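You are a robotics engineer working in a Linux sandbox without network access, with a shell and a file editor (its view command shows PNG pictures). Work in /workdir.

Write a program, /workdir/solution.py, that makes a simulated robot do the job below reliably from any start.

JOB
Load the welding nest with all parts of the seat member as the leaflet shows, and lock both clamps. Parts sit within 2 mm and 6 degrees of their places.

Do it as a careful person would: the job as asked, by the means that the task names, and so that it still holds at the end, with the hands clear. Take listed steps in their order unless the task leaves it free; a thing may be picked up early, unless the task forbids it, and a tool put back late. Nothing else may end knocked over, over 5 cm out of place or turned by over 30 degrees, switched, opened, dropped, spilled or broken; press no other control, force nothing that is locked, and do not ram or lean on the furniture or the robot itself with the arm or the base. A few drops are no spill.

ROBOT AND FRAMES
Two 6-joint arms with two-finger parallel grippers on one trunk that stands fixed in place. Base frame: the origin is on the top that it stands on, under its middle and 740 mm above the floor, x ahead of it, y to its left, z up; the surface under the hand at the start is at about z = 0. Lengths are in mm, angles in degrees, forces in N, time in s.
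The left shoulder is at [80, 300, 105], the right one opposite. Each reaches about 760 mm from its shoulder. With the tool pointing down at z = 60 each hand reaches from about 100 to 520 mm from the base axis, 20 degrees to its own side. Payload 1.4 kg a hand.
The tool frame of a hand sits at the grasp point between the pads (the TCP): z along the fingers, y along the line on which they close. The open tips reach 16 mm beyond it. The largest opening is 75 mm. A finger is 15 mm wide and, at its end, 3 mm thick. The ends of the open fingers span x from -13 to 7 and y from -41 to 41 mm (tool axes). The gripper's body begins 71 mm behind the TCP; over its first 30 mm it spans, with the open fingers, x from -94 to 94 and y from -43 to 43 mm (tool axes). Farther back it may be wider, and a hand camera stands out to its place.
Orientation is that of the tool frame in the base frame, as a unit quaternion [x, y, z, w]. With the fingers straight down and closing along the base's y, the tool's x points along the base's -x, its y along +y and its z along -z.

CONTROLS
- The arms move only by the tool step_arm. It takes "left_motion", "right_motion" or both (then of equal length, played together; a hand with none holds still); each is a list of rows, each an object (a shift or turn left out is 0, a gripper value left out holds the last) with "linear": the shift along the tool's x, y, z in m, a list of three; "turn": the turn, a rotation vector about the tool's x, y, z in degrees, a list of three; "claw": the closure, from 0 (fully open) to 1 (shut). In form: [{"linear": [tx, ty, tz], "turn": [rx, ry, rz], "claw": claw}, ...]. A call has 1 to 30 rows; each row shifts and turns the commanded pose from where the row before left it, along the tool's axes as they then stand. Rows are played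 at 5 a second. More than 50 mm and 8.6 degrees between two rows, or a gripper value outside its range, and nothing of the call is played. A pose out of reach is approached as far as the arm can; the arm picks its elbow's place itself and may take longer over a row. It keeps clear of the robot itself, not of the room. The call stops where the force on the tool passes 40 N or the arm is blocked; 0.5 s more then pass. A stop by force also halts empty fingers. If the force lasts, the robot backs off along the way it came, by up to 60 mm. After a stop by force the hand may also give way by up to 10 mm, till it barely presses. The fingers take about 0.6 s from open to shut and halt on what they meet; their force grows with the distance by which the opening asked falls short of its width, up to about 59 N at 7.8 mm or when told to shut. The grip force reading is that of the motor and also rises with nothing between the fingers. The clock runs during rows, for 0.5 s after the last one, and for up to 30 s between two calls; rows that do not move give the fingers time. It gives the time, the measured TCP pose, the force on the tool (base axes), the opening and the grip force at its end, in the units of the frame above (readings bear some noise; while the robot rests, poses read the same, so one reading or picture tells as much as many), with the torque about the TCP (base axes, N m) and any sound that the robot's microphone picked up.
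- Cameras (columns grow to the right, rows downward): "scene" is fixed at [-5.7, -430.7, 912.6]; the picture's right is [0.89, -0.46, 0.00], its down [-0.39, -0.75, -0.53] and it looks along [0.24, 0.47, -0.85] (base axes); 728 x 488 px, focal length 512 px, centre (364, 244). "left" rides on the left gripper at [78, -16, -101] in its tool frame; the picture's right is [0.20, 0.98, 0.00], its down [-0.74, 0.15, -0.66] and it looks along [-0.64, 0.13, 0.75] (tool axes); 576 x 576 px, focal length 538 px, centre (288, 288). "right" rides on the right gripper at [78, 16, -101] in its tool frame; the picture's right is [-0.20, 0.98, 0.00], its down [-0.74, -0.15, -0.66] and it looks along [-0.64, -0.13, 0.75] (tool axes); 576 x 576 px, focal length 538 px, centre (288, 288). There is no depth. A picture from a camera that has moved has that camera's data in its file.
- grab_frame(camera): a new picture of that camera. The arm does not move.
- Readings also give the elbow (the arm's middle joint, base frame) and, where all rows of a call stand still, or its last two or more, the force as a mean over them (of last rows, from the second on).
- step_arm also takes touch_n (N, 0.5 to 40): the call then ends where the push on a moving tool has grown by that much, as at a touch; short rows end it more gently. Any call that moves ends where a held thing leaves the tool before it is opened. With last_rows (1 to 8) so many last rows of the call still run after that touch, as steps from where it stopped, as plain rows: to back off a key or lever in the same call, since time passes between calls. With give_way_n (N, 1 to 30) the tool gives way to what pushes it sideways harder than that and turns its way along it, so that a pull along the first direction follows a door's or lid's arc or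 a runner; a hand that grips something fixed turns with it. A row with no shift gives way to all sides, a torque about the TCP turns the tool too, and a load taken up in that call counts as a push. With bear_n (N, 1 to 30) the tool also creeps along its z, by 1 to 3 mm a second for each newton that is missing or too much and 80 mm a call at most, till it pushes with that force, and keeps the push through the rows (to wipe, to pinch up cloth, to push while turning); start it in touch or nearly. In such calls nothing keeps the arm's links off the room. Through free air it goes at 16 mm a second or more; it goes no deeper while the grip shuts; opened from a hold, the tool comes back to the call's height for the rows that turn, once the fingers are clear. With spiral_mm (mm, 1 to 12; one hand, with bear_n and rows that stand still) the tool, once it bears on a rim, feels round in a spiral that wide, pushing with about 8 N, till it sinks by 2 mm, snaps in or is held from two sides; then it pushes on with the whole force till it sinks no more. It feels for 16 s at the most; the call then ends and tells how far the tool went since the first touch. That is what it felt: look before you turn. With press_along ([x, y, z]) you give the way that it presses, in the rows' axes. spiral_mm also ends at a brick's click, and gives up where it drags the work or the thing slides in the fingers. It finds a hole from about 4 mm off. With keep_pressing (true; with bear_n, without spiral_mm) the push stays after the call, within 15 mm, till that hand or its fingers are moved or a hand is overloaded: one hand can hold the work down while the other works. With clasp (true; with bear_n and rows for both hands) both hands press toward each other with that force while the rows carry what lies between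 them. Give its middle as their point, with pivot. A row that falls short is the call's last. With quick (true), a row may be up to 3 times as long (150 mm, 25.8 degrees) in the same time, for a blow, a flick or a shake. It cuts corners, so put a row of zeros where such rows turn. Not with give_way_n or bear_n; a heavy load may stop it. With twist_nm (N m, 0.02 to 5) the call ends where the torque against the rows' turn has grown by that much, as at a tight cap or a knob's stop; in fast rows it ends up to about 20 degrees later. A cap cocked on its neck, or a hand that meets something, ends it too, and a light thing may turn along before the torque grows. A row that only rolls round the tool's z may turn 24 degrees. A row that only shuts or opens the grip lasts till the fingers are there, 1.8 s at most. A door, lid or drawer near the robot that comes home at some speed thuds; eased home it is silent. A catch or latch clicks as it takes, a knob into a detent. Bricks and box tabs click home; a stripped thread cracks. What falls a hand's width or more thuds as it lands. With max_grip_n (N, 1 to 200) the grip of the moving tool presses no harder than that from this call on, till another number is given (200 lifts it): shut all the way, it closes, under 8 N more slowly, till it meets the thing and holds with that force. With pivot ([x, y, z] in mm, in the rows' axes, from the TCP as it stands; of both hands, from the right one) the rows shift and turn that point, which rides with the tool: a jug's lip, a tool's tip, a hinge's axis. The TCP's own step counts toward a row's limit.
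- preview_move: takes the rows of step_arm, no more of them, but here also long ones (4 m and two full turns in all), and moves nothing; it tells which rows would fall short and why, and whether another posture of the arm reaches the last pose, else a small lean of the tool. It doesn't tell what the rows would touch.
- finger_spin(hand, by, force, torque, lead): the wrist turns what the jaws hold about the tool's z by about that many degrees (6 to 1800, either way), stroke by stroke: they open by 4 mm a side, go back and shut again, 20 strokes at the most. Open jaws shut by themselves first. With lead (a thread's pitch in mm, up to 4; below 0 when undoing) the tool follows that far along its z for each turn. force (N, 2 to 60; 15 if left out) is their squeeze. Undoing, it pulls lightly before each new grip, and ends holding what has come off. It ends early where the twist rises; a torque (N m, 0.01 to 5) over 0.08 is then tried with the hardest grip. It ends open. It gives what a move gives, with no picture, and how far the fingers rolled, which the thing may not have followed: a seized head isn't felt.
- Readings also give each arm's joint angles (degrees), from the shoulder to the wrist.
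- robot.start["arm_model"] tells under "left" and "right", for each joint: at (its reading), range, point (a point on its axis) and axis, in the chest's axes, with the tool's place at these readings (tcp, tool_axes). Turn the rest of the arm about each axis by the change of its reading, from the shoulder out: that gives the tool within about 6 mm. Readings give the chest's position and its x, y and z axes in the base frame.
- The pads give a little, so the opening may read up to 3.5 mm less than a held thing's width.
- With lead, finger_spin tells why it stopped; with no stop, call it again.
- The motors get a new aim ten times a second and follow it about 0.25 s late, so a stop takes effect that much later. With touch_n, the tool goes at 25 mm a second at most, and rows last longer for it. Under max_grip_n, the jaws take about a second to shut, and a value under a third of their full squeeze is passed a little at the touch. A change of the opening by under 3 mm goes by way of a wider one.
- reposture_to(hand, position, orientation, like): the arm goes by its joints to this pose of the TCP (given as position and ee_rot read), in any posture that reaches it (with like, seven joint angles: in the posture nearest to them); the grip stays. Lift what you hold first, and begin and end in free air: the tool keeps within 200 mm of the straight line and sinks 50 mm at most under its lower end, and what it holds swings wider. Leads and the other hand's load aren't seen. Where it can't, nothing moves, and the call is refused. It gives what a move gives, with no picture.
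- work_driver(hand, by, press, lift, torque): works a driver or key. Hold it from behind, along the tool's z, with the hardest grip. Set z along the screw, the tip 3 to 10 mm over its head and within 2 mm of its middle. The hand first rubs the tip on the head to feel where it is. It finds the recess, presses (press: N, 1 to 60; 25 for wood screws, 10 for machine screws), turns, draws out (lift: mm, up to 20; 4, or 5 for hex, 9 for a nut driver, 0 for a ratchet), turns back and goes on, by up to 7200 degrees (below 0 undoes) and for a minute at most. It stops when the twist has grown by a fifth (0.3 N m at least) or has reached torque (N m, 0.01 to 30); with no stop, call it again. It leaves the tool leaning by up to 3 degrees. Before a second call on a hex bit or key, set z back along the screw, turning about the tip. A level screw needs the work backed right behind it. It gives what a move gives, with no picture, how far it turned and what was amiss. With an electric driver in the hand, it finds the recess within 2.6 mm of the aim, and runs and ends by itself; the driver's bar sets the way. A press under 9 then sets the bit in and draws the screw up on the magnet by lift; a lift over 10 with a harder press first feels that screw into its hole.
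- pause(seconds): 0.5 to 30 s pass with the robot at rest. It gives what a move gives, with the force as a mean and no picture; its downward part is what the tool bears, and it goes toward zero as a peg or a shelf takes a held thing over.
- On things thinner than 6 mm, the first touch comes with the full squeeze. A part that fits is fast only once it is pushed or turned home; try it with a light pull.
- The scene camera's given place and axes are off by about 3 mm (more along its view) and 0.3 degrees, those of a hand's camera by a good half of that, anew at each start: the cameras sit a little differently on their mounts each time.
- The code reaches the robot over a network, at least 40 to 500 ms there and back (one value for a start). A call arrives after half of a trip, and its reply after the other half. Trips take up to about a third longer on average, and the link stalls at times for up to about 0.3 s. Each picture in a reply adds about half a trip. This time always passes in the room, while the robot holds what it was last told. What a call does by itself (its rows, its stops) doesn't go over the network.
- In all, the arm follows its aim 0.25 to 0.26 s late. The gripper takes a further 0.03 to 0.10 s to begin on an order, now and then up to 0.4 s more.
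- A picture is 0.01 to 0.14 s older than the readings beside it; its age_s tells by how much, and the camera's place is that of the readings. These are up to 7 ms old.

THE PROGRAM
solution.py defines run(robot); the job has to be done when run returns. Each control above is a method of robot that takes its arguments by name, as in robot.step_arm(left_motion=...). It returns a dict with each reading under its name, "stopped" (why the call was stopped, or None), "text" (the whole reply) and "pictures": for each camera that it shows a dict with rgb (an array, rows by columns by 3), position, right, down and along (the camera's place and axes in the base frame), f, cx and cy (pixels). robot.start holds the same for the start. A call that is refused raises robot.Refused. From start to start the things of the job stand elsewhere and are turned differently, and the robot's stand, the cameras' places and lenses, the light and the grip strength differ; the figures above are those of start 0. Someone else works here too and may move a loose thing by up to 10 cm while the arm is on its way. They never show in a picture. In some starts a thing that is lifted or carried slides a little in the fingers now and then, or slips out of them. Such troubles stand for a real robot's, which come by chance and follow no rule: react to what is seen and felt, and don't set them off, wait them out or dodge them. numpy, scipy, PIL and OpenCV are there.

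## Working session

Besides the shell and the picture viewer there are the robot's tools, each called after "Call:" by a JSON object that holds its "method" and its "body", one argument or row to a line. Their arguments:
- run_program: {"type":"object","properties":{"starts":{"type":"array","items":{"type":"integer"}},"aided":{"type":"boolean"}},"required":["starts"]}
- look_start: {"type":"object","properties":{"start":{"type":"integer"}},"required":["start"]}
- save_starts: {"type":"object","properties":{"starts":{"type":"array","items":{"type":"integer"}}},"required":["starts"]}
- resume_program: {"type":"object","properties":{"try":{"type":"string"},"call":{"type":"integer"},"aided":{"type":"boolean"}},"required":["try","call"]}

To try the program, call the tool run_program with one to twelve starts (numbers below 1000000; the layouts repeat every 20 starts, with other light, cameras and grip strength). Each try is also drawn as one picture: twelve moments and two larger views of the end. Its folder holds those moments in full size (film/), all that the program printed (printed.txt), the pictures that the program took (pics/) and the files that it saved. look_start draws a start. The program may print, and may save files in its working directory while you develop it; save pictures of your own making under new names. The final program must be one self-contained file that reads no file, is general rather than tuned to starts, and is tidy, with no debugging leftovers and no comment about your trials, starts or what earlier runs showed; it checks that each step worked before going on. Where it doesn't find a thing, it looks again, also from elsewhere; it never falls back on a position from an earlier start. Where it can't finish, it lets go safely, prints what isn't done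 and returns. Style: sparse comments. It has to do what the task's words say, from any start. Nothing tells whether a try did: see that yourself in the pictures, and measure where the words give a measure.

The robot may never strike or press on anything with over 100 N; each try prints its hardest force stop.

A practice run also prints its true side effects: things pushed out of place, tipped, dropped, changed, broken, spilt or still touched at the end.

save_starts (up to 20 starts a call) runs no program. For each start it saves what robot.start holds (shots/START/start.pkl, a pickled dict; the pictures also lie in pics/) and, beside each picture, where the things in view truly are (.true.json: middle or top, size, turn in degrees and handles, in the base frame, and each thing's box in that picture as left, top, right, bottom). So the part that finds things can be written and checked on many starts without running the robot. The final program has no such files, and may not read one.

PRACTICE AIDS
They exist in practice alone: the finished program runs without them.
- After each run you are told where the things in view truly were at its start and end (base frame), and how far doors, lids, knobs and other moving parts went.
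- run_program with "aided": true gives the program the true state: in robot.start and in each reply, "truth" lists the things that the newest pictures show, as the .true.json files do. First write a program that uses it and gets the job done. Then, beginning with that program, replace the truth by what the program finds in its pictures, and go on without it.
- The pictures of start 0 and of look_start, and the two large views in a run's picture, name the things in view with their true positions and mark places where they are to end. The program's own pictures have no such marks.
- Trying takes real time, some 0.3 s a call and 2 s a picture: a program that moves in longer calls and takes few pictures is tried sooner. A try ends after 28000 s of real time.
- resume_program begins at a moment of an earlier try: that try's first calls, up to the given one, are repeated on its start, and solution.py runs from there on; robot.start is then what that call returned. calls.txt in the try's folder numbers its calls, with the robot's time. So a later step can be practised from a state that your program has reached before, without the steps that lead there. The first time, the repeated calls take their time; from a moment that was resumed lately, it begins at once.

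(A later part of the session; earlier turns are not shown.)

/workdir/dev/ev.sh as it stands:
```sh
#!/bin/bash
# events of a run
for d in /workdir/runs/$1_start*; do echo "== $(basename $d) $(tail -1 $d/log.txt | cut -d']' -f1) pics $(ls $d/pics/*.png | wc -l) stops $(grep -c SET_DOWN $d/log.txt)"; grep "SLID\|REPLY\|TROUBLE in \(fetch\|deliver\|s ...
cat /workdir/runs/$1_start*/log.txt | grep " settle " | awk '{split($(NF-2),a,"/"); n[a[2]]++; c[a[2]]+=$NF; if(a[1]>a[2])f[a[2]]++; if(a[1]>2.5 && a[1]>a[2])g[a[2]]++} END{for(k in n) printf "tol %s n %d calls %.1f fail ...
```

```bash
cd /workdir; dev/ev.sh 025 200 12
```

```text
== 025_start11 [336 t853 c131 pics 92 stops 1
[148 t349 c59]   TROUBLE in fetch : the crush tube is not where it was
[165 t383 c67]   REPLY ['stopped in row 10 (right hand): the held thing left the tool; the commanded pose is now the measured one']
[165 t383 c67]   TROUBLE in deliver : stopped in row 10 (right hand): the held thing left the tool; the commanded pose is now the measured one
[196 t470 c75]   TROUBLE in fetch : the crush tube is not where it was
    if CUR['n']>1100 or len(LOG['views'])>260 or CUR['k']>45: raise SystemError('dev limit')
SystemError: dev limit
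== 025_start12 [498 t828 c119 pics 131 stops 0
[38 t76 c17]   REPLY ['stopped in row 9 (left hand): the held thing left the tool; the commanded pose is now the measured one']
[38 t76 c17]   TROUBLE in fetch : stopped in row 9 (left hand): the held thing left the tool; the commanded pose is now the measured one
[92 t165 c32]   REPLY ['stopped in row 8 (left hand): the held thing left the tool; the commanded pose is now the measured one']
[92 t165 c32]   TROUBLE in fetch : stopped in row 8 (left hand): the held thing left the tool; the commanded pose is now the measured one
== 025_start13 [536 t942 c115 pics 128 stops 1
== 025_start14 [619 t1218 c220 pics 153 stops 0
[28 t66 c16]   TROUBLE in fetch : the narrow channel is not where it was
[73 t141 c30]   TROUBLE in fetch : the crush tube is not where it was
== 025_start15 [671 t1282 c165 pics 176 stops 2
[82 t165 c31]   SLID channel [ 0.   0.2 -6.2  0.7 -0.7 -0. ]
[295 t527 c71]   TROUBLE in fetch : the seat bracket is not where it was
[517 t891 c115]   TROUBLE in fetch : the fingers missed the yellow weld nut
[523 t908 c124]   TROUBLE in fetch : the yellow weld nut is not where it was
    if CUR['n']>1100 or len(LOG['views'])>260 or CUR['k']>45: raise SystemError('dev limit')
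SystemError: dev limit
== 025_start16 [740 t1568 c157 pics 166 stops 3
[212 t452 c42]   TROUBLE in deliver : the crush tube does not go onto the pins
== 025_start19 [352 t769 c118 pics 97 stops 1
[180 t320 c49]   REPLY ['stopped in row 9 (right hand): the held thing left the tool; the commanded pose is now the measured one']
[180 t320 c49]   TROUBLE in deliver : stopped in row 9 (right hand): the held thing left the tool; the commanded pose is now the measured one
    if CUR['n']>1100 or len(LOG['views'])>260 or CUR['k']>45: raise SystemError('dev limit')
SystemError: dev limit
== 025_start5 [662 t1477 c201 pics 175 stops 0
[458 t1003 c144]   TROUBLE in fetch : the yellow weld nut is not where it was
== 025_start9 [548 t957 c119 pics 134 stops 1
[68 t128 c23]   TROUBLE in fetch : the crush tube is not where it was
[199 t343 c58]   SLID pressing [-1.2 -0.  -6.1  0.2  0.8  0.2]
[202 t348 c59]   SLID pressing [ 0.6  0.  -5.8  0.1 -1.   0.1]
[236 t397 c64]   REPLY ['stopped in row 10 (left hand): the held thing left the tool; the commanded pose is now the measured one']
[236 t397 c64]   TROUBLE in fetch : stopped in row 10 (left hand): the held thing left the tool; the commanded pose is now the measured one
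[458 t762 c108]   SLID nut [ 0.1 -0.2 -1.6 -0.1  7.7 -0.3]
tol 1.2 n 67 calls 2.0 fail 0 bad 0; tol 0.8 n 29 calls 3.6 fail 5 bad 0; tol 0.9 n 85 calls 3.1 fail 3 bad 0; tol 2.0 n 85 calls 0.7 fail 0 bad 0; tol 1.5 n 96 calls 1.6 fail 1 bad 0; tol 2 n 32 calls 0.2 fail 0 bad 0; tol 2.5 n 108 calls 0.4 fail 0 bad 0; tol 3 n 32 calls 0.1 fail 0 bad 0; 
```

```bash
cd /workdir; wc -l src/*.py dev/*.py; cat src/a_geom.py src/b_models.py
```

```text
   174 src/a_geom.py
   123 src/b_models.py
   229 src/c_vision.py
   151 src/d_chart.py
    69 src/e_filter.py
   266 src/f_arm.py
    87 src/g_room.py
   270 src/h_cell.py
   472 src/i_job.py
    21 dev/an1.py
     9 dev/an2.py
    39 dev/ba0.py
     8 dev/build.py
    30 dev/cal1.py
    22 dev/cal2.py
    19 dev/chroma1.py
    11 dev/chroma2.py
    11 dev/clr.py
    14 dev/crop.py
     9 dev/data.py
    23 dev/det1.py
    13 dev/det2.py
    28 dev/det3.py
     8 dev/drift.py
     9 dev/dry.py
     8 dev/ed.py
    24 dev/fake.py
     9 dev/fing.py
    38 dev/fing2.py
    19 dev/fing3.py
    27 dev/fing4.py
    15 dev/focal.py
    11 dev/fric.py
    25 dev/grip0.py
     6 dev/guard0.py
    34 dev/guard1.py
    23 dev/guard2.py
     7 dev/guard3.py
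   143 dev/hooks.py
    31 dev/ident0.py
    38 dev/ident1.py
     5 dev/ident2.py
    11 dev/ident3.py
     7 dev/kick1.py
     6 dev/kick2.py
    93 dev/kin.py
    18 dev/kin0.py
    22 dev/lev0.py
    21 dev/lev1.py
    27 dev/lib.py
    14 dev/mast.py
    17 dev/mont.py
     5 dev/mv.py
    29 dev/nestfit.py
    20 dev/nestfit2.py
    51 dev/partfit.py
    29 dev/pfit.py
    30 dev/plan0.py
    24 dev/plan1.py
    25 dev/plan2.py
    13 dev/plot.py
     8 dev/sc1.py
    19 dev/score1.py
    14 dev/score2.py
    19 dev/score3.py
    10 dev/servo1.py
     8 dev/servo2.py
    10 dev/servo3.py
     7 dev/show5.py
    10 dev/t1.py
    13 dev/t2.py
    10 dev/t3.py
    15 dev/truth.py
    11 dev/x_clamp.py
    14 dev/x_kick.py
    21 dev/x_prev.py
    14 dev/x_servo.py
    14 dev/x_stretch.py
     7 dev/zoom5.py
  3264 total
"""Load the seat member into the welding nest and lock both clamps.

Lengths are in mm and angles in degrees; poses are 4 x 4 matrices.
"""
import contextlib
import copy
import functools
import itertools
import math

import cv2
import numpy as np
from scipy import ndimage
from scipy.linalg import block_diag
from scipy.sparse.csgraph import dijkstra
from scipy.spatial import ConvexHull, cKDTree
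from scipy.spatial.transform import Rotation

cv2.setNumThreads(1)


# ---------------------------------------------------------------- geometry

def rx(a):
    c, s = math.cos(math.radians(a)), math.sin(math.radians(a))
    return np.array([[1, 0, 0], [0, c, -s], [0, s, c]])


def ry(a):
    c, s = math.cos(math.radians(a)), math.sin(math.radians(a))
    return np.array([[c, 0, s], [0, 1, 0], [-s, 0, c]])


def rz(a):
    c, s = math.cos(math.radians(a)), math.sin(math.radians(a))
    return np.array([[c, -s, 0], [s, c, 0], [0, 0, 1]])


def rot(v):
    return Rotation.from_rotvec(np.radians(v)).as_matrix()


def rotvec(R):
    return np.degrees(Rotation.from_matrix(R).as_rotvec())


def frame(R=None, p=(0, 0, 0)):
    T = np.eye(4)
    if R is not None:
        T[:3, :3] = R
    T[:3, 3] = p
    return T


def shift(x, y, z):
    return frame(p=(x, y, z))


def back(T, distance):
    return T @ shift(0, 0, -distance)


def up(T, height):
    return shift(0, 0, height) @ T


def inv(T):
    return frame(T[:3, :3].T, -T[:3, :3].T @ T[:3, 3])


def apply(T, points):
    return np.asarray(points, float) @ T[:3, :3].T + T[:3, 3]


def nudge(T, d):
    return T @ frame(rot(d[3:]), d[:3])


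def gap(A, B):
    """The shift and turn, in A's axes, that take A to B."""
    D = inv(A) @ B
    return np.r_[D[:3, 3], rotvec(D[:3, :3])]


def yaw_of(T):
    return math.degrees(math.atan2(T[1, 0], T[0, 0]))


def wrap(a, period=360):
    return (a + period / 2) % period - period / 2


def norm(v, axis=None):
    return np.linalg.norm(v, axis=axis)


def least(options):
    return min(options, key=lambda option: option[0])


def unit(v):
    return v / (np.linalg.norm(v, axis=-1, keepdims=True) + 1e-12)


def off_segment(points, a, b):
    t = np.clip((points - a) @ (b - a) / ((b - a) @ (b - a)), 0, 1)
    return norm(points - a - t[:, None] * (b - a), 1)


def box(x, y, z, bevel=0):
    corners = np.array(list(itertools.product(x, y, z)), float)
    inward = bevel * np.sign(corners.mean(0) - corners)
    return np.vstack([corners + inward * (1 - axis) for axis in np.eye(3)]) if bevel else corners


def turned(profile, x=0, y=0, sides=16):
    a = np.arange(sides) * 2 * np.pi / sides
    return np.vstack([np.c_[x + r * np.cos(a), y + r * np.sin(a), np.full(sides, z)] for r, z in profile])


class Solid:
    """A convex piece with its face planes and edges (both ends, both faces' normals)."""

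    def __init__(self, points, material):
        points = np.asarray(points, float)
        hull = ConvexHull(points)
        self.points, self.material = points[hull.vertices], material
        self.planes = hull.equations[np.unique(hull.equations.round(4), axis=0, return_index=True)[1]]
        self.edges = []
        for face, (corners, others) in enumerate(zip(hull.simplices, hull.neighbors)):
            for k, other in enumerate(others):
                n1, n2 = hull.equations[face, :3], hull.equations[other, :3]
                if other > face and n1 @ n2 < 0.9999:
                    self.edges.append((points[corners[k - 1]], points[corners[k - 2]], n1, n2))


class Body:
    """Convex solids, and round holes given as (centre, normal, radius). Long edges count less in a fit."""

    def __init__(self, solids, holes=(), crease=55, long_edge=500):
        self.solids, self.long_edge = solids, long_edge
        shared = {}
        for solid in solids:
            for p, q, *normals in solid.edges:
                shared.setdefault(tuple(sorted([tuple(p.round(3)), tuple(q.round(3))])), []).extend(normals)
        edges = []
        for (p, q), normals in shared.items():
            outer = [n for n in normals if all(n @ m > -0.9999 for m in normals)]
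            if len(outer) >= 2 and outer[0] @ outer[1] < 0.9999:
                edges.append(np.r_[p, q, outer[0], outer[1], outer[0] @ outer[1] < math.cos(math.radians(crease))])
        for centre, normal, radius in holes:
            side = unit(np.cross(normal, (1, 2, 3)))
            a = np.linspace(0, 2 * np.pi, 25)[:, None]
            ring = centre + radius * (np.cos(a) * side + np.sin(a) * np.cross(normal, side))
            edges += [np.r_[p, q, normal, normal, 1] for p, q in zip(ring, ring[1:])]
        self.edges = np.array(edges)
        self.points = np.vstack([s.points for s in solids])
        self.low, self.high = self.points.min(0), self.points.max(0)
        dots = np.vstack([np.linspace(e[:3], e[3:6], 2 + int(norm(e[3:6] - e[:3]) / 7)) for e in self.edges])
        self.cloud = dots[np.unique(np.rint(dots / 3), axis=0, return_index=True)[1]]

    def distance(self, points):
        """A lower bound of each point's distance from the body; negative inside."""
        return np.min([(points @ s.planes[:, :3].T + s.planes[:, 3]).max(1) for s in self.solids], 0)

    def joined(self, other, T):
        both = copy.copy(self)
        e = other.edges
        moved = np.c_[apply(T, e[:, :3]), apply(T, e[:, 3:6]), e[:, 6:9] @ T[:3, :3].T, e[:, 9:12] @ T[:3, :3].T, e[:, 12]]
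        both.solids = self.solids + [Solid(apply(T, s.points), s.material) for s in other.solids]
        both.edges = np.vstack([self.edges, moved])
        both.points = np.vstack([self.points, apply(T, other.points)])
        both.cloud = np.vstack([self.cloud, apply(T, other.cloud)])
        return both
# ---------------------------------------------------------------- models

TABLE, STEEL, BLUE, COPPER, IRON, YELLOW, RED, ORANGE, BLACK, UNSEEN = range(10)
TINTS = np.array([(-0.032, -0.012), (-0.004, -0.003), (-0.09, 0.16), (0.17, -0.19), (-0.006, -0.015),
                  (0.07, -0.28), (0.38, -0.17), (0.27, -0.34), (0, 0)])
SHEET = np.isin(np.arange(9), (STEEL, YELLOW))
OPPONENT = np.array([(0.33, 1.2, -0.6), (0.34, -1.2, -0.6), (0.33, 0, 1.2)], np.float32)

MOUNTS = {'left': frame(rot((-34.36, -27.96, 74.71)), (77.5, -16.2, -101.3)),
          'right': frame(rot((-29.48, -36.25, 96.85)), (77.5, 16.2, -102.3))}
# Sections of a finger: z, front, back, inner face, outer face.
FINGER = ((14.6, 5.7, -6.3, 0, 2.9), (-14.3, 7.5, -31, 0.7, 6.5), (-52, 8.9, -57, 2.8, 20.8), (-71, 14, -60, 2.8, 24))


@functools.lru_cache(None)
def make_fingers(width):
    rings = [[(f, i, z), (b, i, z), (b, i + 1, z), (f, o, z)] for z, f, b, i, o in FINGER]
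    return Body([Solid((np.array(a + b) + (0, width / 2, 0)) * (1, side, 1), BLACK)
                 for side in (1, -1) for a, b in zip(rings, rings[1:])])


def make_nest():
    solids = [Solid(box((-69.1, 109.3), (-135, 135), (0.6, 12), 1.8), BLUE)]
    for s in (-1, 1):
        solids += [Solid(box((-45.4, 45.4), (45.1 * s, 62.8 * s), (10, 29.7), 1.7), COPPER),
                   Solid(box((-45.4, 45.4), (91.1 * s, 108.9 * s), (10, 29.7), 1.7), IRON),
                   Solid(box((58, 95.5), (34.4 * s, 73.6 * s), (10, 69.8), 1.5), IRON)]
        solids += [Solid(turned([(7.3, 12), (7.3, 13.4)], x, 123.8 * s), IRON) for x in (-58.7, 98.5)]
        solids += [Solid([(x, 54 * s + k * y, z) for y in (6.8, 10.3)
                          for x, z in ((58.5, 69), (94, 69), (63, 102), (82, 102))], IRON) for k in (-1, 1)]
    for y in PINS:
        solids += [Solid(turned([(5, 20), (5, 76), (1.6, PIN_TOP)], 0, y), IRON),
                   Solid(turned([(9.1, 12), (9.1, 28.2)], 0, y), IRON)]
    return Body(solids)


def make_lever(colour):
    return Body([Solid(box((-81.5, 6), (-5.6, 5.6), (-5.5, 4.5), 1), IRON),
                 Solid(turned([(6.9, -23), (6.9, -16)], -72), BLACK),
                 Solid(turned([(3, -16), (3.5, 14)], -72, sides=8), IRON),
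                 Solid(box((-5.7, 5.7), (-4.5, 4.5), (0, 43)), IRON),
                 Solid(turned([(9, 40.6), (9, 81.4), (6.7, 86.2), (2.7, 88.5)]), colour)])


def pressed(length, half, level, walls, holes):
    """A sheet with its web at that level, bent down or up into walls given as (y, z, inner y, inner z)."""
    s = -1 if level else 1
    bend = [(half - 3, level, half - 3.1, level + 1.7 * s), (half - 0.9, level + 0.9 * s, half - 3, level + 1.72 * s),
            (half, level + 3 * s, half - 2.3, level + 3 * s)]
    rings = [[(x, side * y, z) for x in (-length / 2, length / 2) for y, z in (section[:2], section[2:])]
             for side in (-1, 1) for section in (bend + walls)[::side]]
    return Body([Solid(a + b, STEEL) for a, b in zip(rings, rings[1:])],
                [((x, 0, level or 1.7), UP, 5.5) for x in holes], 80, 10)


def make_bracket():
    a = np.radians([0, 30, 60, 90])
    tab = [(17.8, 0.2), *zip(11 + 6.8 * np.cos(a), 23 + 6.8 * np.sin(a))]
    return Body([Solid(box((-39.6, 46), (-17.8, 17.8), (0.3, 1.8)), STEEL),
                 Solid([(x, s * y, z) for x in (45.9, 47.9) for s in (-1, 1) for y, z in tab], STEEL)],
                [((-26, 0, 1.8), UP, 5.5), ((26, 0, 1.8), UP, 5.5),
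                 ((47.9, 0, 18.3), (1, 0, 0), 5), ((45.9, 0, 18.3), (-1, 0, 0), 5)], 40, 30)


class Kind:
    """A sort of part. It looks the same after a turn by period. The fingers shut to width round the
    point hold, with their tips at the height tips; the pins enter its holes at the height entry."""

    def __init__(self, name, body, mass, period, holes, entry, width, hold, tips, seats):
        self.name, self.body, self.mass, self.period, self.width = name, body, mass, period, width
        self.holes = np.array([(x, 0, entry) for x in holes], float)
        self.hold, self.tips = hold, tips
        self.seats = [frame(rz(yaw), (0, y, z)) for y, z, yaw in seats]
        self.rise = PIN_TOP - entry - seats[0][1]
        self.turns = [frame(rz(a)) for a in range(0, 360, period)]
        self.lying = [frame(rz(a)) for a in range(0, period, 15)]
        self.hull = Body([Solid(box(*zip(body.low, body.high)), STEEL)])
        self.core = np.linspace((body.low[0] + 9, 0, 5), (body.high[0] - 9, 0, 5), 15)
        self.material, self.reach = body.solids[0].material, body.high[0]

    def apart(self, A, B):
        """About how far the part's ends lie apart in two poses."""
        return min(norm(d[:3]) + math.radians(norm(d[3:])) * self.reach for d in (gap(A @ turn, B) for turn in self.turns))


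UP = (0, 0, 1)
PINS, PIN_TOP = (-80, -28, 28, 80), 88.3
NEST = make_nest()
LEAFLET = Body([Solid([(x, y + d, z) for x in (-210, 210) for d in (0, 2) for y, z in ((-96.5, 1), (52, 263))], STEEL),
                Solid(box((-210, 210), (-95, 96.5), (0, 1.5)), STEEL)])
CHANNEL = Kind('narrow channel', pressed(220, 22.2, 0, [(22.2, 17.8, 19.9, 17.8)], PINS),
               0.26, 180, PINS, 0, 44, (0, 0, 11), 3.5, [(0, 30, 90)])
TUBE = Kind('crush tube', Body([Solid(turned([(9, 0), (9, 31.8)], sides=24), STEEL)], [((0, 0, 31.8), UP, 5.5)]),
            0.04, 15, (0,), 0, 18, (0, 0, 23), 14, [(-80, 32, 0), (80, 32, 0)])
STIFFENER = Kind('short stiffener', pressed(88, 17.1, 31.7, [(17.1, 0, 14.8, 0)], (-28, 28)),
                 0.13, 180, (-28, 28), 30, 34, (0, 0, 24), 17, [(0, 32, 90)])
PRESSING = Kind('flanged pressing', pressed(220, 25.1, 35.8, [(25.1, 2.1, 22.8, 0.4), (42.8, 2.1, 42.8, 0.4)], PINS),
                0.5, 180, PINS, 34, 50, (0, 0, 24), 12, [(0, 30, 90)])
BRACKET = Kind('seat bracket', make_bracket(),
               0.06, 360, (-26, 26), 0, 36, (47, 0, 14), 4, [(-54, 66, -90), (54, 66, 90)])
NUT = Kind('yellow weld nut', Body([Solid(turned([(10.9, 0.3), (10.9, 9.6)], sides=6), YELLOW)], [((0, 0, 9.6), UP, 5.3)]),
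           0.02, 60, (0,), 0, 19, (0, 0, 6), 2, [(y, 68, 0) for y in (-80, 80, -28, 28)])
KINDS = (CHANNEL, TUBE, STIFFENER, PRESSING, BRACKET, NUT)

TRUNK = [((0, 0, -10), (0, 0, 35), 57), ((0, 0, 50), (-125, 0, 460), 32), ((-125, 0, 460), (-130, 0, 640), 32),
         ((-130, 0, 640), (-70, 0, 630), 78)]


@functools.lru_cache(None)
def make_hand(width, sign, shut=None):
    """Fingers (also where they shut to), their carriages and backs, rail, motor, and the camera on its boom."""
    pieces = [box((-92, 14), (s * (width / 2 + 3), s * (width / 2 + 30)), (-71, -59)) for s in (-1, 1)]
    pieces += [[(x, s * (width / 2 + y), z) for x, z in ((-5, 9), (-13, 9), (-38, -14), (-73, -59), (-40, -59)) for y in (0, 3)]
               for s in (-1, 1)]
    pieces += [box((-94, 2), (-44, 44), (-82, -70)), turned([(43, -200), (43, -80)], -47, sides=8),
               np.vstack([box((68, 100), (-33 * sign, 0), (-125, -93)), box((-10, 0), (-14, 14), (-137, -110))])]
    fingers = make_fingers(width).solids + (make_fingers(shut).solids if shut else [])
    return Body(fingers + [Solid(piece, BLACK) for piece in pieces])


def capsule_cloud(a, b, radius):
    ball = unit(np.array([p for p in itertools.product((-1, 0, 1), repeat=3) if any(p)], float))
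    return (np.linspace(a, b, 2 + int(norm(np.subtract(b, a)) / 35))[:, None] + radius * ball).reshape(-1, 3)
```

```bash
cd /workdir; cat src/c_vision.py src/d_chart.py
```

```text
# ---------------------------------------------------------------- fitting models to pictures

def chroma(rgb):
    rgb = np.asarray(rgb, np.float32)
    r, g, b = rgb[..., 0], rgb[..., 1], rgb[..., 2]
    return np.stack([r - g, b - (r + g) / 2], -1) / (r + g + b + 20)[..., None]


class View:
    """A picture with its camera; blind marks the pixels where something is in the way."""

    def __init__(self, picture, pose=None):
        self.rgb = np.asarray(picture['rgb'], np.float32)
        self.height, self.width = self.rgb.shape[:2]
        self.f, self.centre = picture['f'], np.array([picture['cx'], picture['cy']]) - 0.5
        axes = Rotation.from_matrix(np.c_[picture['right'], picture['down'], picture['along']])
        self.pose = frame(axes.as_matrix(), picture['position']) if pose is None else pose
        self.blind = np.zeros((self.height, self.width), bool)
        self.cache = {}

    def project(self, points):
        local = (points - self.pose[:3, 3]) @ self.pose[:3, :3]
        return self.f * local[..., :2] / np.maximum(local[..., 2:], 1) + self.centre

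    def rays(self, pixels):
        flat = (np.asarray(pixels, float) - self.centre) / self.f
        return flat @ self.pose[:3, :2].T + self.pose[:3, 2]

    def on_plane(self, pixels, z):
        rays = self.rays(pixels)
        return self.pose[:3, 3] + rays * (z - self.pose[2, 3]) / np.minimum(rays[..., 2:], -1e-3)

    def shows(self, pixels, border=4):
        u, v = np.rint(pixels).astype(int).T
        inside = (u >= border) & (v >= border) & (u < self.width - border) & (v < self.height - border)
        return inside & ~self.blind[v.clip(0, self.height - 1), u.clip(0, self.width - 1)]

    def cover(self, points, grow=0):
        """Mark what lies behind the hull of these points as unseen."""
        points = points[(points - self.pose[:3, 3]) @ self.pose[:3, 2] > 10]
        if len(points) > 2:
            hull = cv2.convexHull(np.rint(self.project(points)).astype(np.int32))
            cv2.fillConvexPoly(self.blind.view(np.uint8), hull, 1)
            cv2.polylines(self.blind.view(np.uint8), [hull], True, 1, 2 * grow + 1)

    def cast(self, pixels, bodies):
        """Depth and material of the first thing on each pixel's ray."""
        depth, material = np.full(len(pixels), 1e5), np.full(len(pixels), TABLE)
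        rays = self.rays(pixels)
        u, v = pixels.T

        def covered(points):
            outline = self.project(points)
            (u0, v0), (u1, v1) = outline.min(0), outline.max(0)
            return np.flatnonzero((u >= u0) & (u <= u1) & (v >= v0) & (v <= v1))

        for body, T in bodies:
            if not len(covered(apply(T, body.points))):
                continue
            eye, local = apply(inv(T), self.pose[:3, 3]), rays @ T[:3, :3]
            for solid in body.solids:
                near = covered(apply(T, solid.points))
                if not len(near):
                    continue
                slope = local[near] @ solid.planes[:, :3].T + 1e-12
                t = -(solid.planes[:, :3] @ eye + solid.planes[:, 3]) / slope
                enter, leave = np.where(slope < 0, t, 0).max(1), np.where(slope > 0, t, 1e6).min(1)
                hit = (enter < leave) & (enter < depth[near]) & (leave > 0)
                depth[near[hit]], material[near[hit]] = enter[hit], solid.material
        return depth, material

    def slopes(self, blur):
        """Steps of brightness and of the two chroma channels along columns and rows."""
        if blur not in self.cache:
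            soft = cv2.GaussianBlur(self.rgb, (0, 0), blur)
            layers = np.dstack([np.log(soft.sum(2) + 40), chroma(soft)])
            gain = 2.5 * math.hypot(blur, 1.0) / 8
            both = [cv2.Sobel(layers, cv2.CV_32F, k, 1 - k, scale=gain) for k in (1, 0)]
            self.cache[blur] = np.dstack(both) * ~self.blind[..., None]
        return self.cache[blur]


class Outline:
    """Points on the edges of a body that a view should show, with the colour step across each."""

    def __init__(self, view, body, T, others=(), spacing=5.0):
        self.view = view
        eye = apply(inv(T), view.pose[:3, 3])
        e = body.edges
        front = [((eye - e[:, :3]) * e[:, k:k + 3]).sum(1) > 0 for k in (6, 9)]
        e = e[(front[0] != front[1]) | (front[0] & (e[:, 12] > 0))]
        a, along = e[:, :3], e[:, 3:6] - e[:, :3]
        sight = a + along / 2 - eye
        length = np.minimum(view.f * norm(np.cross(along, sight), 1) / (sight ** 2).sum(1), 900)
        length *= np.minimum(1, body.long_edge / norm(along, 1)) ** 0.7
        ends = np.cumsum(length)
        marks = np.arange(spacing / 2, ends[-1], spacing)
        which = np.searchsorted(ends, marks)
        points = a[which] + along[which] * (1 - (ends[which] - marks) / length[which])[:, None]
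        ahead = points + 0.1 * unit(along[which])
        pixels = view.project(apply(T, points))
        depth = (apply(T, points) - view.pose[:3, 3]) @ view.pose[:3, 2]
        keep = view.cast(pixels, [(body, T)])[0] > depth - 0.7
        self.possible = max(1, keep.sum())
        keep &= view.shows(pixels) & (depth > 30)
        keep[keep] = view.cast(pixels[keep], others)[0] > depth[keep] - 3
        points, ahead, pixels, depth = points[keep], ahead[keep], pixels[keep], depth[keep]
        normals = unit(view.project(apply(T, ahead)) - pixels)[:, ::-1] * (1, -1)
        beside = np.vstack([pixels + 1.5 * normals, pixels - 1.5 * normals])
        beyond, materials = (x.reshape(2, -1) for x in view.cast(beside, [(body, T), *others]))
        keep = (beyond.min(0) > depth - 25) & ((materials[0] != materials[1]) | SHEET[materials[0]])
        self.points, self.ahead, self.normals = points[keep], ahead[keep], normals[keep]
        self.materials = materials[:, keep]
        self.step = TINTS[self.materials[0]] - TINTS[self.materials[1]]
        size = norm(self.step, 1)
        glossy = body.solids[0].material == YELLOW
        self.probe = ((1 + glossy) * self.step / np.maximum(size, 0.03)[:, None] ** 2).astype(np.float32)
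        self.glare = np.float32([glossy, -glossy]) @ (self.materials == YELLOW)
        self.coloured = np.interp(size, [0, 0.02, 0.06, 0.1], [0, 0.35, 0.35, 0.65 if glossy else 0.9]).astype(np.float32)

    def __len__(self):
        return len(self.points)

    def evidence(self, slopes, normals, pick=slice(None)):
        """How much the slopes (..., points, 6) look like each point's edge, from -1 to 1."""
        across = slopes[..., :3] * normals[:, :1] + slopes[..., 3:] * normals[:, 1:]
        along = slopes[..., 0] * normals[:, 1] - slopes[..., 3] * normals[:, 0]
        bright = np.maximum(np.abs(across[..., 0]) - np.abs(along), 0) ** 2
        tint = 1.6 * (across[..., 1] * self.probe[pick, 0] + across[..., 2] * self.probe[pick, 1])
        tint = np.clip(np.maximum(tint, 3 * across[..., 0] * self.glare[pick] - 1), -1, 1)
        return (1 - self.coloured[pick]) * bright / (bright + 0.005) + self.coloured[pick] * tint

    def scores(self, T, moves, blur, most=160):
        view = self.view
        pick = np.linspace(0, len(self) - 1, min(most, len(self))).astype(int)
        M = inv(view.pose) @ T
        turns = (M[:3, :3] @ rot(moves[:, 3:])).astype(np.float32)
        local = turns @ self.points[pick].T.astype(np.float32) + apply(M, moves[:, :3]).astype(np.float32)[..., None]
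        scale = np.float32(view.f) / np.maximum(local[:, 2], 1)
        u = (local[:, 0] * scale + np.float32(view.centre[0] + 0.5)).astype(int).clip(0, view.width - 1)
        v = (local[:, 1] * scale + np.float32(view.centre[1] + 0.5)).astype(int).clip(0, view.height - 1)
        slopes = view.slopes(blur).reshape(-1, 6).take(v * view.width + u, 0)
        return self.evidence(slopes, self.normals[pick].astype(np.float32), pick).mean(1)

    def match(self, T, reach):
        """Edges near each point: their offsets and weights, and how a nudge of T moves the point."""
        view = self.view
        pixels = view.project(apply(T, self.points))
        normals = unit(view.project(apply(T, self.ahead)) - pixels)[:, ::-1] * (1, -1)
        steps = np.arange(-reach, reach + 0.1, 0.5)
        grid = (pixels + steps[:, None, None] * normals).astype(np.float32)
        worth = self.evidence(cv2.remap(view.slopes(1.0), grid, None, cv2.INTER_LINEAR), normals)
        if 'soft' not in view.cache:
            view.cache['soft'] = cv2.GaussianBlur(view.rgb, (0, 0), 0.7) @ OPPONENT
        side = (1.5 * normals[:, ::-1] * (1, -1)).astype(np.float32)
        profile = sum(cv2.remap(view.cache['soft'], grid + k * side, None, cv2.INTER_CUBIC,
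                                borderMode=cv2.BORDER_REPLICATE) for k in (-1, 0, 1))
        change = ndimage.gaussian_filter1d(profile, 1.0, 0, order=1, mode='nearest') ** 2
        strength = np.sqrt(change[..., 0] * (1 - self.coloured) ** 2 + change[..., 1:].sum(2))
        before, here, after = strength[:-2], strength[1:-1], strength[2:]
        peak = (here > before) & (here >= after)
        offsets = steps[1:-1, None] + 0.25 * peak * (after - before) / np.maximum(2 * here - before - after, 1e-6)
        weights = peak * np.maximum(worth[1:-1], 0) ** 2 * np.sqrt(here / (strength.max(0) + 1e-6))
        moved = [view.project(apply(nudge(T, d), self.points)) for d in 0.01 * np.eye(6)]
        return offsets, weights, 100 * ((np.array(moved) - pixels) * normals).sum(2).T


class Fit:
    def __init__(self, pose, score=0.0, share=0.0, count=0, information=np.zeros((6, 6))):
        self.pose, self.score, self.share, self.count, self.information = pose, score, share, count, information


def nearest_edges(offsets, weights, expected, spread):
    odds = weights * np.exp(-0.5 * ((offsets - expected) / spread) ** 2)
    total = odds.sum(0) + 1e-9
    return (odds * offsets).sum(0) / total, total / (total + 0.08)


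def polish(view, body, T, centre, stiffness, others=(), spacing=4.0):
    """Pull a nearly right pose onto the edges, against a spring that ties it to centre."""
    for spreads in ((2.5, 2.0, 1.5, 1.2), (1.2, 0.9, 0.7, 0.7, 0.7)):
        outline = Outline(view, body, T, others, spacing)
        if len(outline) < 8:
            return Fit(T)
        offsets, weights, J = outline.match(T, 3 * math.ceil(spreads[0]))
        d, away = np.zeros(6), gap(centre, T)
        for spread in spreads:
            target, trust = nearest_edges(offsets, weights, J @ d, spread)
            weighted = J.T * trust / (0.7 ** 2 * max(1, trust.sum() / 60))
            information = weighted @ J
            d = np.linalg.solve(information + stiffness, weighted @ target - stiffness @ away)
        T = nudge(T, d)
    score = outline.scores(T, np.zeros((1, 6)), 1.0, 2000)[0]
    return Fit(T, math.sqrt(max(score, 0) * trust.mean()), len(outline) / outline.possible, len(outline), information)


def locate(view, body, T, spread, others=(), spacing=4.0, tries=1500, keep=3, start=None):
    """Find a body near pose T; spread is the covariance of T, or six standard deviations."""
    spread = np.asarray(spread, float)
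    covariance = (np.diag(spread ** 2) if spread.ndim == 1 else spread) + 1e-6 * np.eye(6)
    root, stiffness = np.linalg.cholesky(covariance), np.linalg.inv(covariance)
    if start is not None:
        return polish(view, body, start, T, stiffness, others, spacing)
    outline = Outline(view, body, T, others, spacing)
    if len(outline) < 8:
        return Fit(T)
    pixels = view.project(apply(T, outline.points))
    flow = np.array([(view.project(apply(nudge(T, 0.01 * d), outline.points)) - pixels).ravel() for d in root.T]) * 100
    gains, ways = np.linalg.eigh(flow @ flow.T / len(outline))
    random = np.random.default_rng(0)
    draws = random.normal(size=(tries, 6)) * random.uniform(0.3, 1.6, (tries, 1))
    size = norm(pixels.std(0))
    for blur in [b for b in (5.0, 2.5) if b < min(math.sqrt(gains[-1]), size / 4)] + [1.0]:
        jitter = ways * np.minimum(0.6, 1.2 * blur / np.sqrt(np.abs(gains) + 1e-9))
        for _ in range(2):
            value = outline.scores(T, draws @ root.T, blur) - 0.002 * (draws ** 2).sum(1)
            best = distinct(draws[np.argsort(-value)[:200]], ways * np.sqrt(np.abs(gains)), 1.5 * blur, 12)
            draws = np.vstack([best, np.repeat(best, 30, 0) + random.normal(size=(30 * len(best), 6)) @ jitter.T])
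    starts = distinct(best, ways * np.sqrt(np.abs(gains)), 3.0, keep)
    fits = [polish(view, body, nudge(T, root @ s), T, stiffness, others, spacing) for s in starts]
    return max(fits, key=lambda f: f.score - 0.002 * gap(T, f.pose) @ stiffness @ gap(T, f.pose))


def distinct(draws, metric, apart, most):
    places, free, kept = draws @ metric, np.ones(len(draws), bool), []
    while free.any() and len(kept) < most:
        kept.append(free.argmax())
        free &= norm(places - places[kept[-1]], 1) > apart
    return draws[kept]
# ---------------------------------------------------------------- finding things on the table

CELL, CORNER = 2, np.array([-100, -900])
GROUND = np.dstack(np.mgrid[CORNER[0]:800:CELL, CORNER[1]:900:CELL, 0:1]).astype(np.float32)


def on_table(place, turn):
    return np.array([place, place, 0.2, 0.1, 0.1, turn])


def blobs(mask, thickness):
    """The cells of each patch that is at least so thick, the largest first."""
    solid = cv2.morphologyEx(mask.astype(np.uint8), cv2.MORPH_OPEN, np.ones((thickness, thickness)))
    count, labels = cv2.connectedComponents(solid)
    cells = np.argwhere(solid)
    return sorted((cells[labels[solid > 0] == k] for k in range(1, count)), key=len, reverse=True)


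def classify(rgb, seen):
    """The material in each cell. Steel is less green than the table, or darker where it mirrors the table."""
    greenest = np.argsort(chroma(rgb[seen])[:, 0])
    table = np.median(rgb[seen][greenest[len(greenest) // 6:len(greenest) // 2]], 0)
    red, blue = np.moveaxis(chroma(rgb * table.mean() / table), 2, 0)
    plain = (seen & (np.abs(red) < 0.012) & (np.abs(blue) < 0.03)).astype(np.float32)
    red, light = (layer - cv2.blur(layer * plain, (51, 51)) / (cv2.blur(plain, (51, 51)) + 0.01)
                  for layer in (red, np.log((rgb.sum(2) + 10) / (table.sum() + 10))))
    steel = np.maximum(red / 0.009, 0) ** 2 + (light / 0.22) ** 2 > 1
    yellow = cv2.morphologyEx((blue < -0.06).view(np.uint8), cv2.MORPH_CLOSE, np.ones((7, 7))) > 0
    return np.select([~seen, blue > 0.05, red > 0.15, yellow, np.abs(red - 0.02) > 0.05, steel],
                     [UNSEEN, BLUE, RED, YELLOW, BLACK, STEEL], TABLE)


class Chart:
    """A view laid flat on the table, with the material in each cell that no known thing hides."""

    def __init__(self, view, known, area=True):
        self.view, self.known, self.eye = view, list(known), view.pose[:3, 3].copy()
        masked = copy.copy(view)
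        masked.blind = view.blind.copy()
        for body, T in known:
            for solid in body.solids:
                masked.cover(apply(T, solid.points), round(2000 / self.eye[2]))
        pixels = view.project(GROUND).astype(np.float32)
        seen = cv2.remap((~masked.blind).view(np.uint8), pixels, None, cv2.INTER_NEAREST) > 0
        seen &= area & (GROUND[..., 0] > -38) & (norm(GROUND - self.eye, 2) < 2.3 * self.eye[2])
        soft = cv2.remap(cv2.GaussianBlur(view.rgb, (0, 0), 1.3), pixels, None, cv2.INTER_LINEAR,
                         borderMode=cv2.BORDER_REPLICATE)
        self.materials = classify(soft, seen) if seen.sum() > 1000 else np.full(seen.shape, UNSEEN)

    def outlines(self, body, T):
        for points in [s.points for s in body.solids] if len(body.solids) < 3 else [body.points]:
            points = apply(T, points)
            flat = self.eye[:2] + (points - self.eye)[:, :2] * self.eye[2] / np.maximum(self.eye[2] - points[:, 2:], 20)
            yield cv2.convexHull(np.rint((flat - CORNER) / CELL).astype(np.int32))[:, 0]

    def shadow(self, body, T, grow=0):
        """The cells that a body hides."""
        mask = np.zeros(self.materials.shape, np.uint8)
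        for outline in self.outlines(body, T):
            cv2.fillConvexPoly(mask, outline[:, ::-1].copy(), 1)
            cv2.polylines(mask, [outline[:, ::-1].copy()], True, 1, 2 * grow + 1)
        return mask > 0

    def above(self, cells, z):
        """Where on the table something of twice this height stands that hides these cells."""
        flat = CORNER + CELL * cells.mean(0)
        return shift(*flat + (self.eye[:2] - flat) * z / self.eye[2], 0)

    def slide(self, body, T, worth, cells):
        """Shift a body to where it hides the most worth near these cells: that sum, its mean and the pose."""
        outlines = list(self.outlines(body, T))
        low = np.vstack(outlines).min(0)
        size = np.vstack(outlines).max(0) - low + 1
        stamp = np.zeros(size, np.float32)
        for outline in outlines:
            cv2.fillConvexPoly(stamp, (outline - low)[:, ::-1].copy(), 1)
        first, last = np.maximum(cells.min(0) - size // 2 - 2, 0), cells.max(0) + size // 2 + 3
        window = worth[first[0]:last[0], first[1]:last[1]]
        if (window.shape < size).any() or stamp.sum() > 4 * len(cells):
            return 0, 0, T
        _, gain, _, place = cv2.minMaxLoc(cv2.matchTemplate(window, stamp, cv2.TM_CCORR))
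        return gain, gain / stamp.sum(), shift(*CELL * (first + place[::-1] - low), 0) @ T

    def likeness(self, kind, T):
        """The share of a part that is in sight, and how well its colour and the table round it show there."""
        inside = self.shadow(kind.body, T)
        within, around = self.materials[inside], self.materials[self.shadow(kind.body, T, 4) & ~inside]
        shown = (within != UNSEEN).sum() + 1
        return shown / (len(within) + 1), (within == kind.material).sum() / shown - (around == kind.material).sum() / (len(around) + 1)

    def explain(self, cells, material):
        """The part that best explains a patch, as its kind and fit; or None."""
        worth = np.select([self.materials == material, self.materials == TABLE], [1, -1], -0.15).astype(np.float32)
        guesses = [(*self.slide(kind.body, self.above(cells, kind.body.high[2] / 2) @ pose, worth, cells), kind)
                   for kind in KINDS if kind.material == material for pose in kind.lying]
        guesses = sorted((guess for guess in guesses if guess[1] > 0.25), key=lambda guess: -guess[0])
        best, tried = (0, None), []
        for gain, _, T, kind in guesses:
            if gain ** 0.7 * 0.9 < best[0] or len(tried) == 8:
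                break
            if any(kind is other and kind.apart(T, pose) < 12 + kind.reach / 5 for other, pose in tried):
                continue
            tried.append((kind, T))
            fit = locate(self.view, kind.body, T, [4, 4, 2, 1, 1, 4 + 200 / kind.reach], self.known, 3.0, 500, 2)
            share, likeness = self.likeness(kind, fit.pose)
            if fit.score > np.interp(share, (0.28, 0.3, 0.55, 0.6), (1, 0.7, 0.68, 0.6)) and likeness > 0.4:
                value = max(worth[self.shadow(kind.body, fit.pose)].sum(), 0) ** 0.7 * fit.score
                best = max(best, (value, (kind, fit)), key=lambda option: option[0])
        return best[1]

    def tube(self, cells):
        """A tube's side can mirror the table so well that only its edges tell."""
        fit = locate(self.view, TUBE.body, self.above(cells, 22), [8, 8, 2, 1, 1, 0], self.known, 3.0, 800, 2)
        share, likeness = self.likeness(TUBE, fit.pose)
        return (TUBE, fit) if fit.score > 0.62 and share > 0.6 and 0.2 < likeness < 0.7 else None

    def parts(self):
        found = []
        for material in (YELLOW, STEEL):
            untried = np.ones(self.materials.shape, bool)
            while True:
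                patches = blobs((self.materials == material) & untried, 3)
                if not patches or len(patches[0]) < 35:
                    break
                find = self.explain(patches[0], material) or self.tube(patches[0])
                if find:
                    found.append(find)
                    self.known.append((find[0].body, find[1].pose))
                    self.materials[self.shadow(*self.known[-1], 2)] = UNSEEN
                else:
                    untried[tuple(patches[0].T)] = False
        return found

    def turn_about(self, body, T, spread, yaws):
        fits = [locate(self.view, body, T @ frame(rz(yaw)), [spread, spread, 3, 0.5, 0.5, 9], self.known) for yaw in yaws]
        return max(fits, key=lambda fit: fit.score * min(1, 2 * fit.share))

    def nest(self, body):
        blue = blobs(self.materials == BLUE, 5)
        if not blue:
            return Fit(None)
        cells = np.vstack([c for c in blue if norm(c.mean(0) - blue[0].mean(0)) < 250 / CELL])
        return self.turn_about(body, self.above(cells, 12) @ shift(-15, 0, 0), 20, range(0, 360, 30))

    def leaflet(self):
        bright = cv2.blur(self.view.rgb.min(2), (5, 5)) * ~self.view.blind
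        paper = blobs(bright > 0.85 * np.percentile(bright, 97), 5)
        if not paper:
            return Fit(None)
        x, y, _ = self.view.on_plane(paper[0].mean(0)[::-1], 132)
        return self.turn_about(LEAFLET, shift(x + 22, y, 0), 30, range(-135, -44, 15))
```

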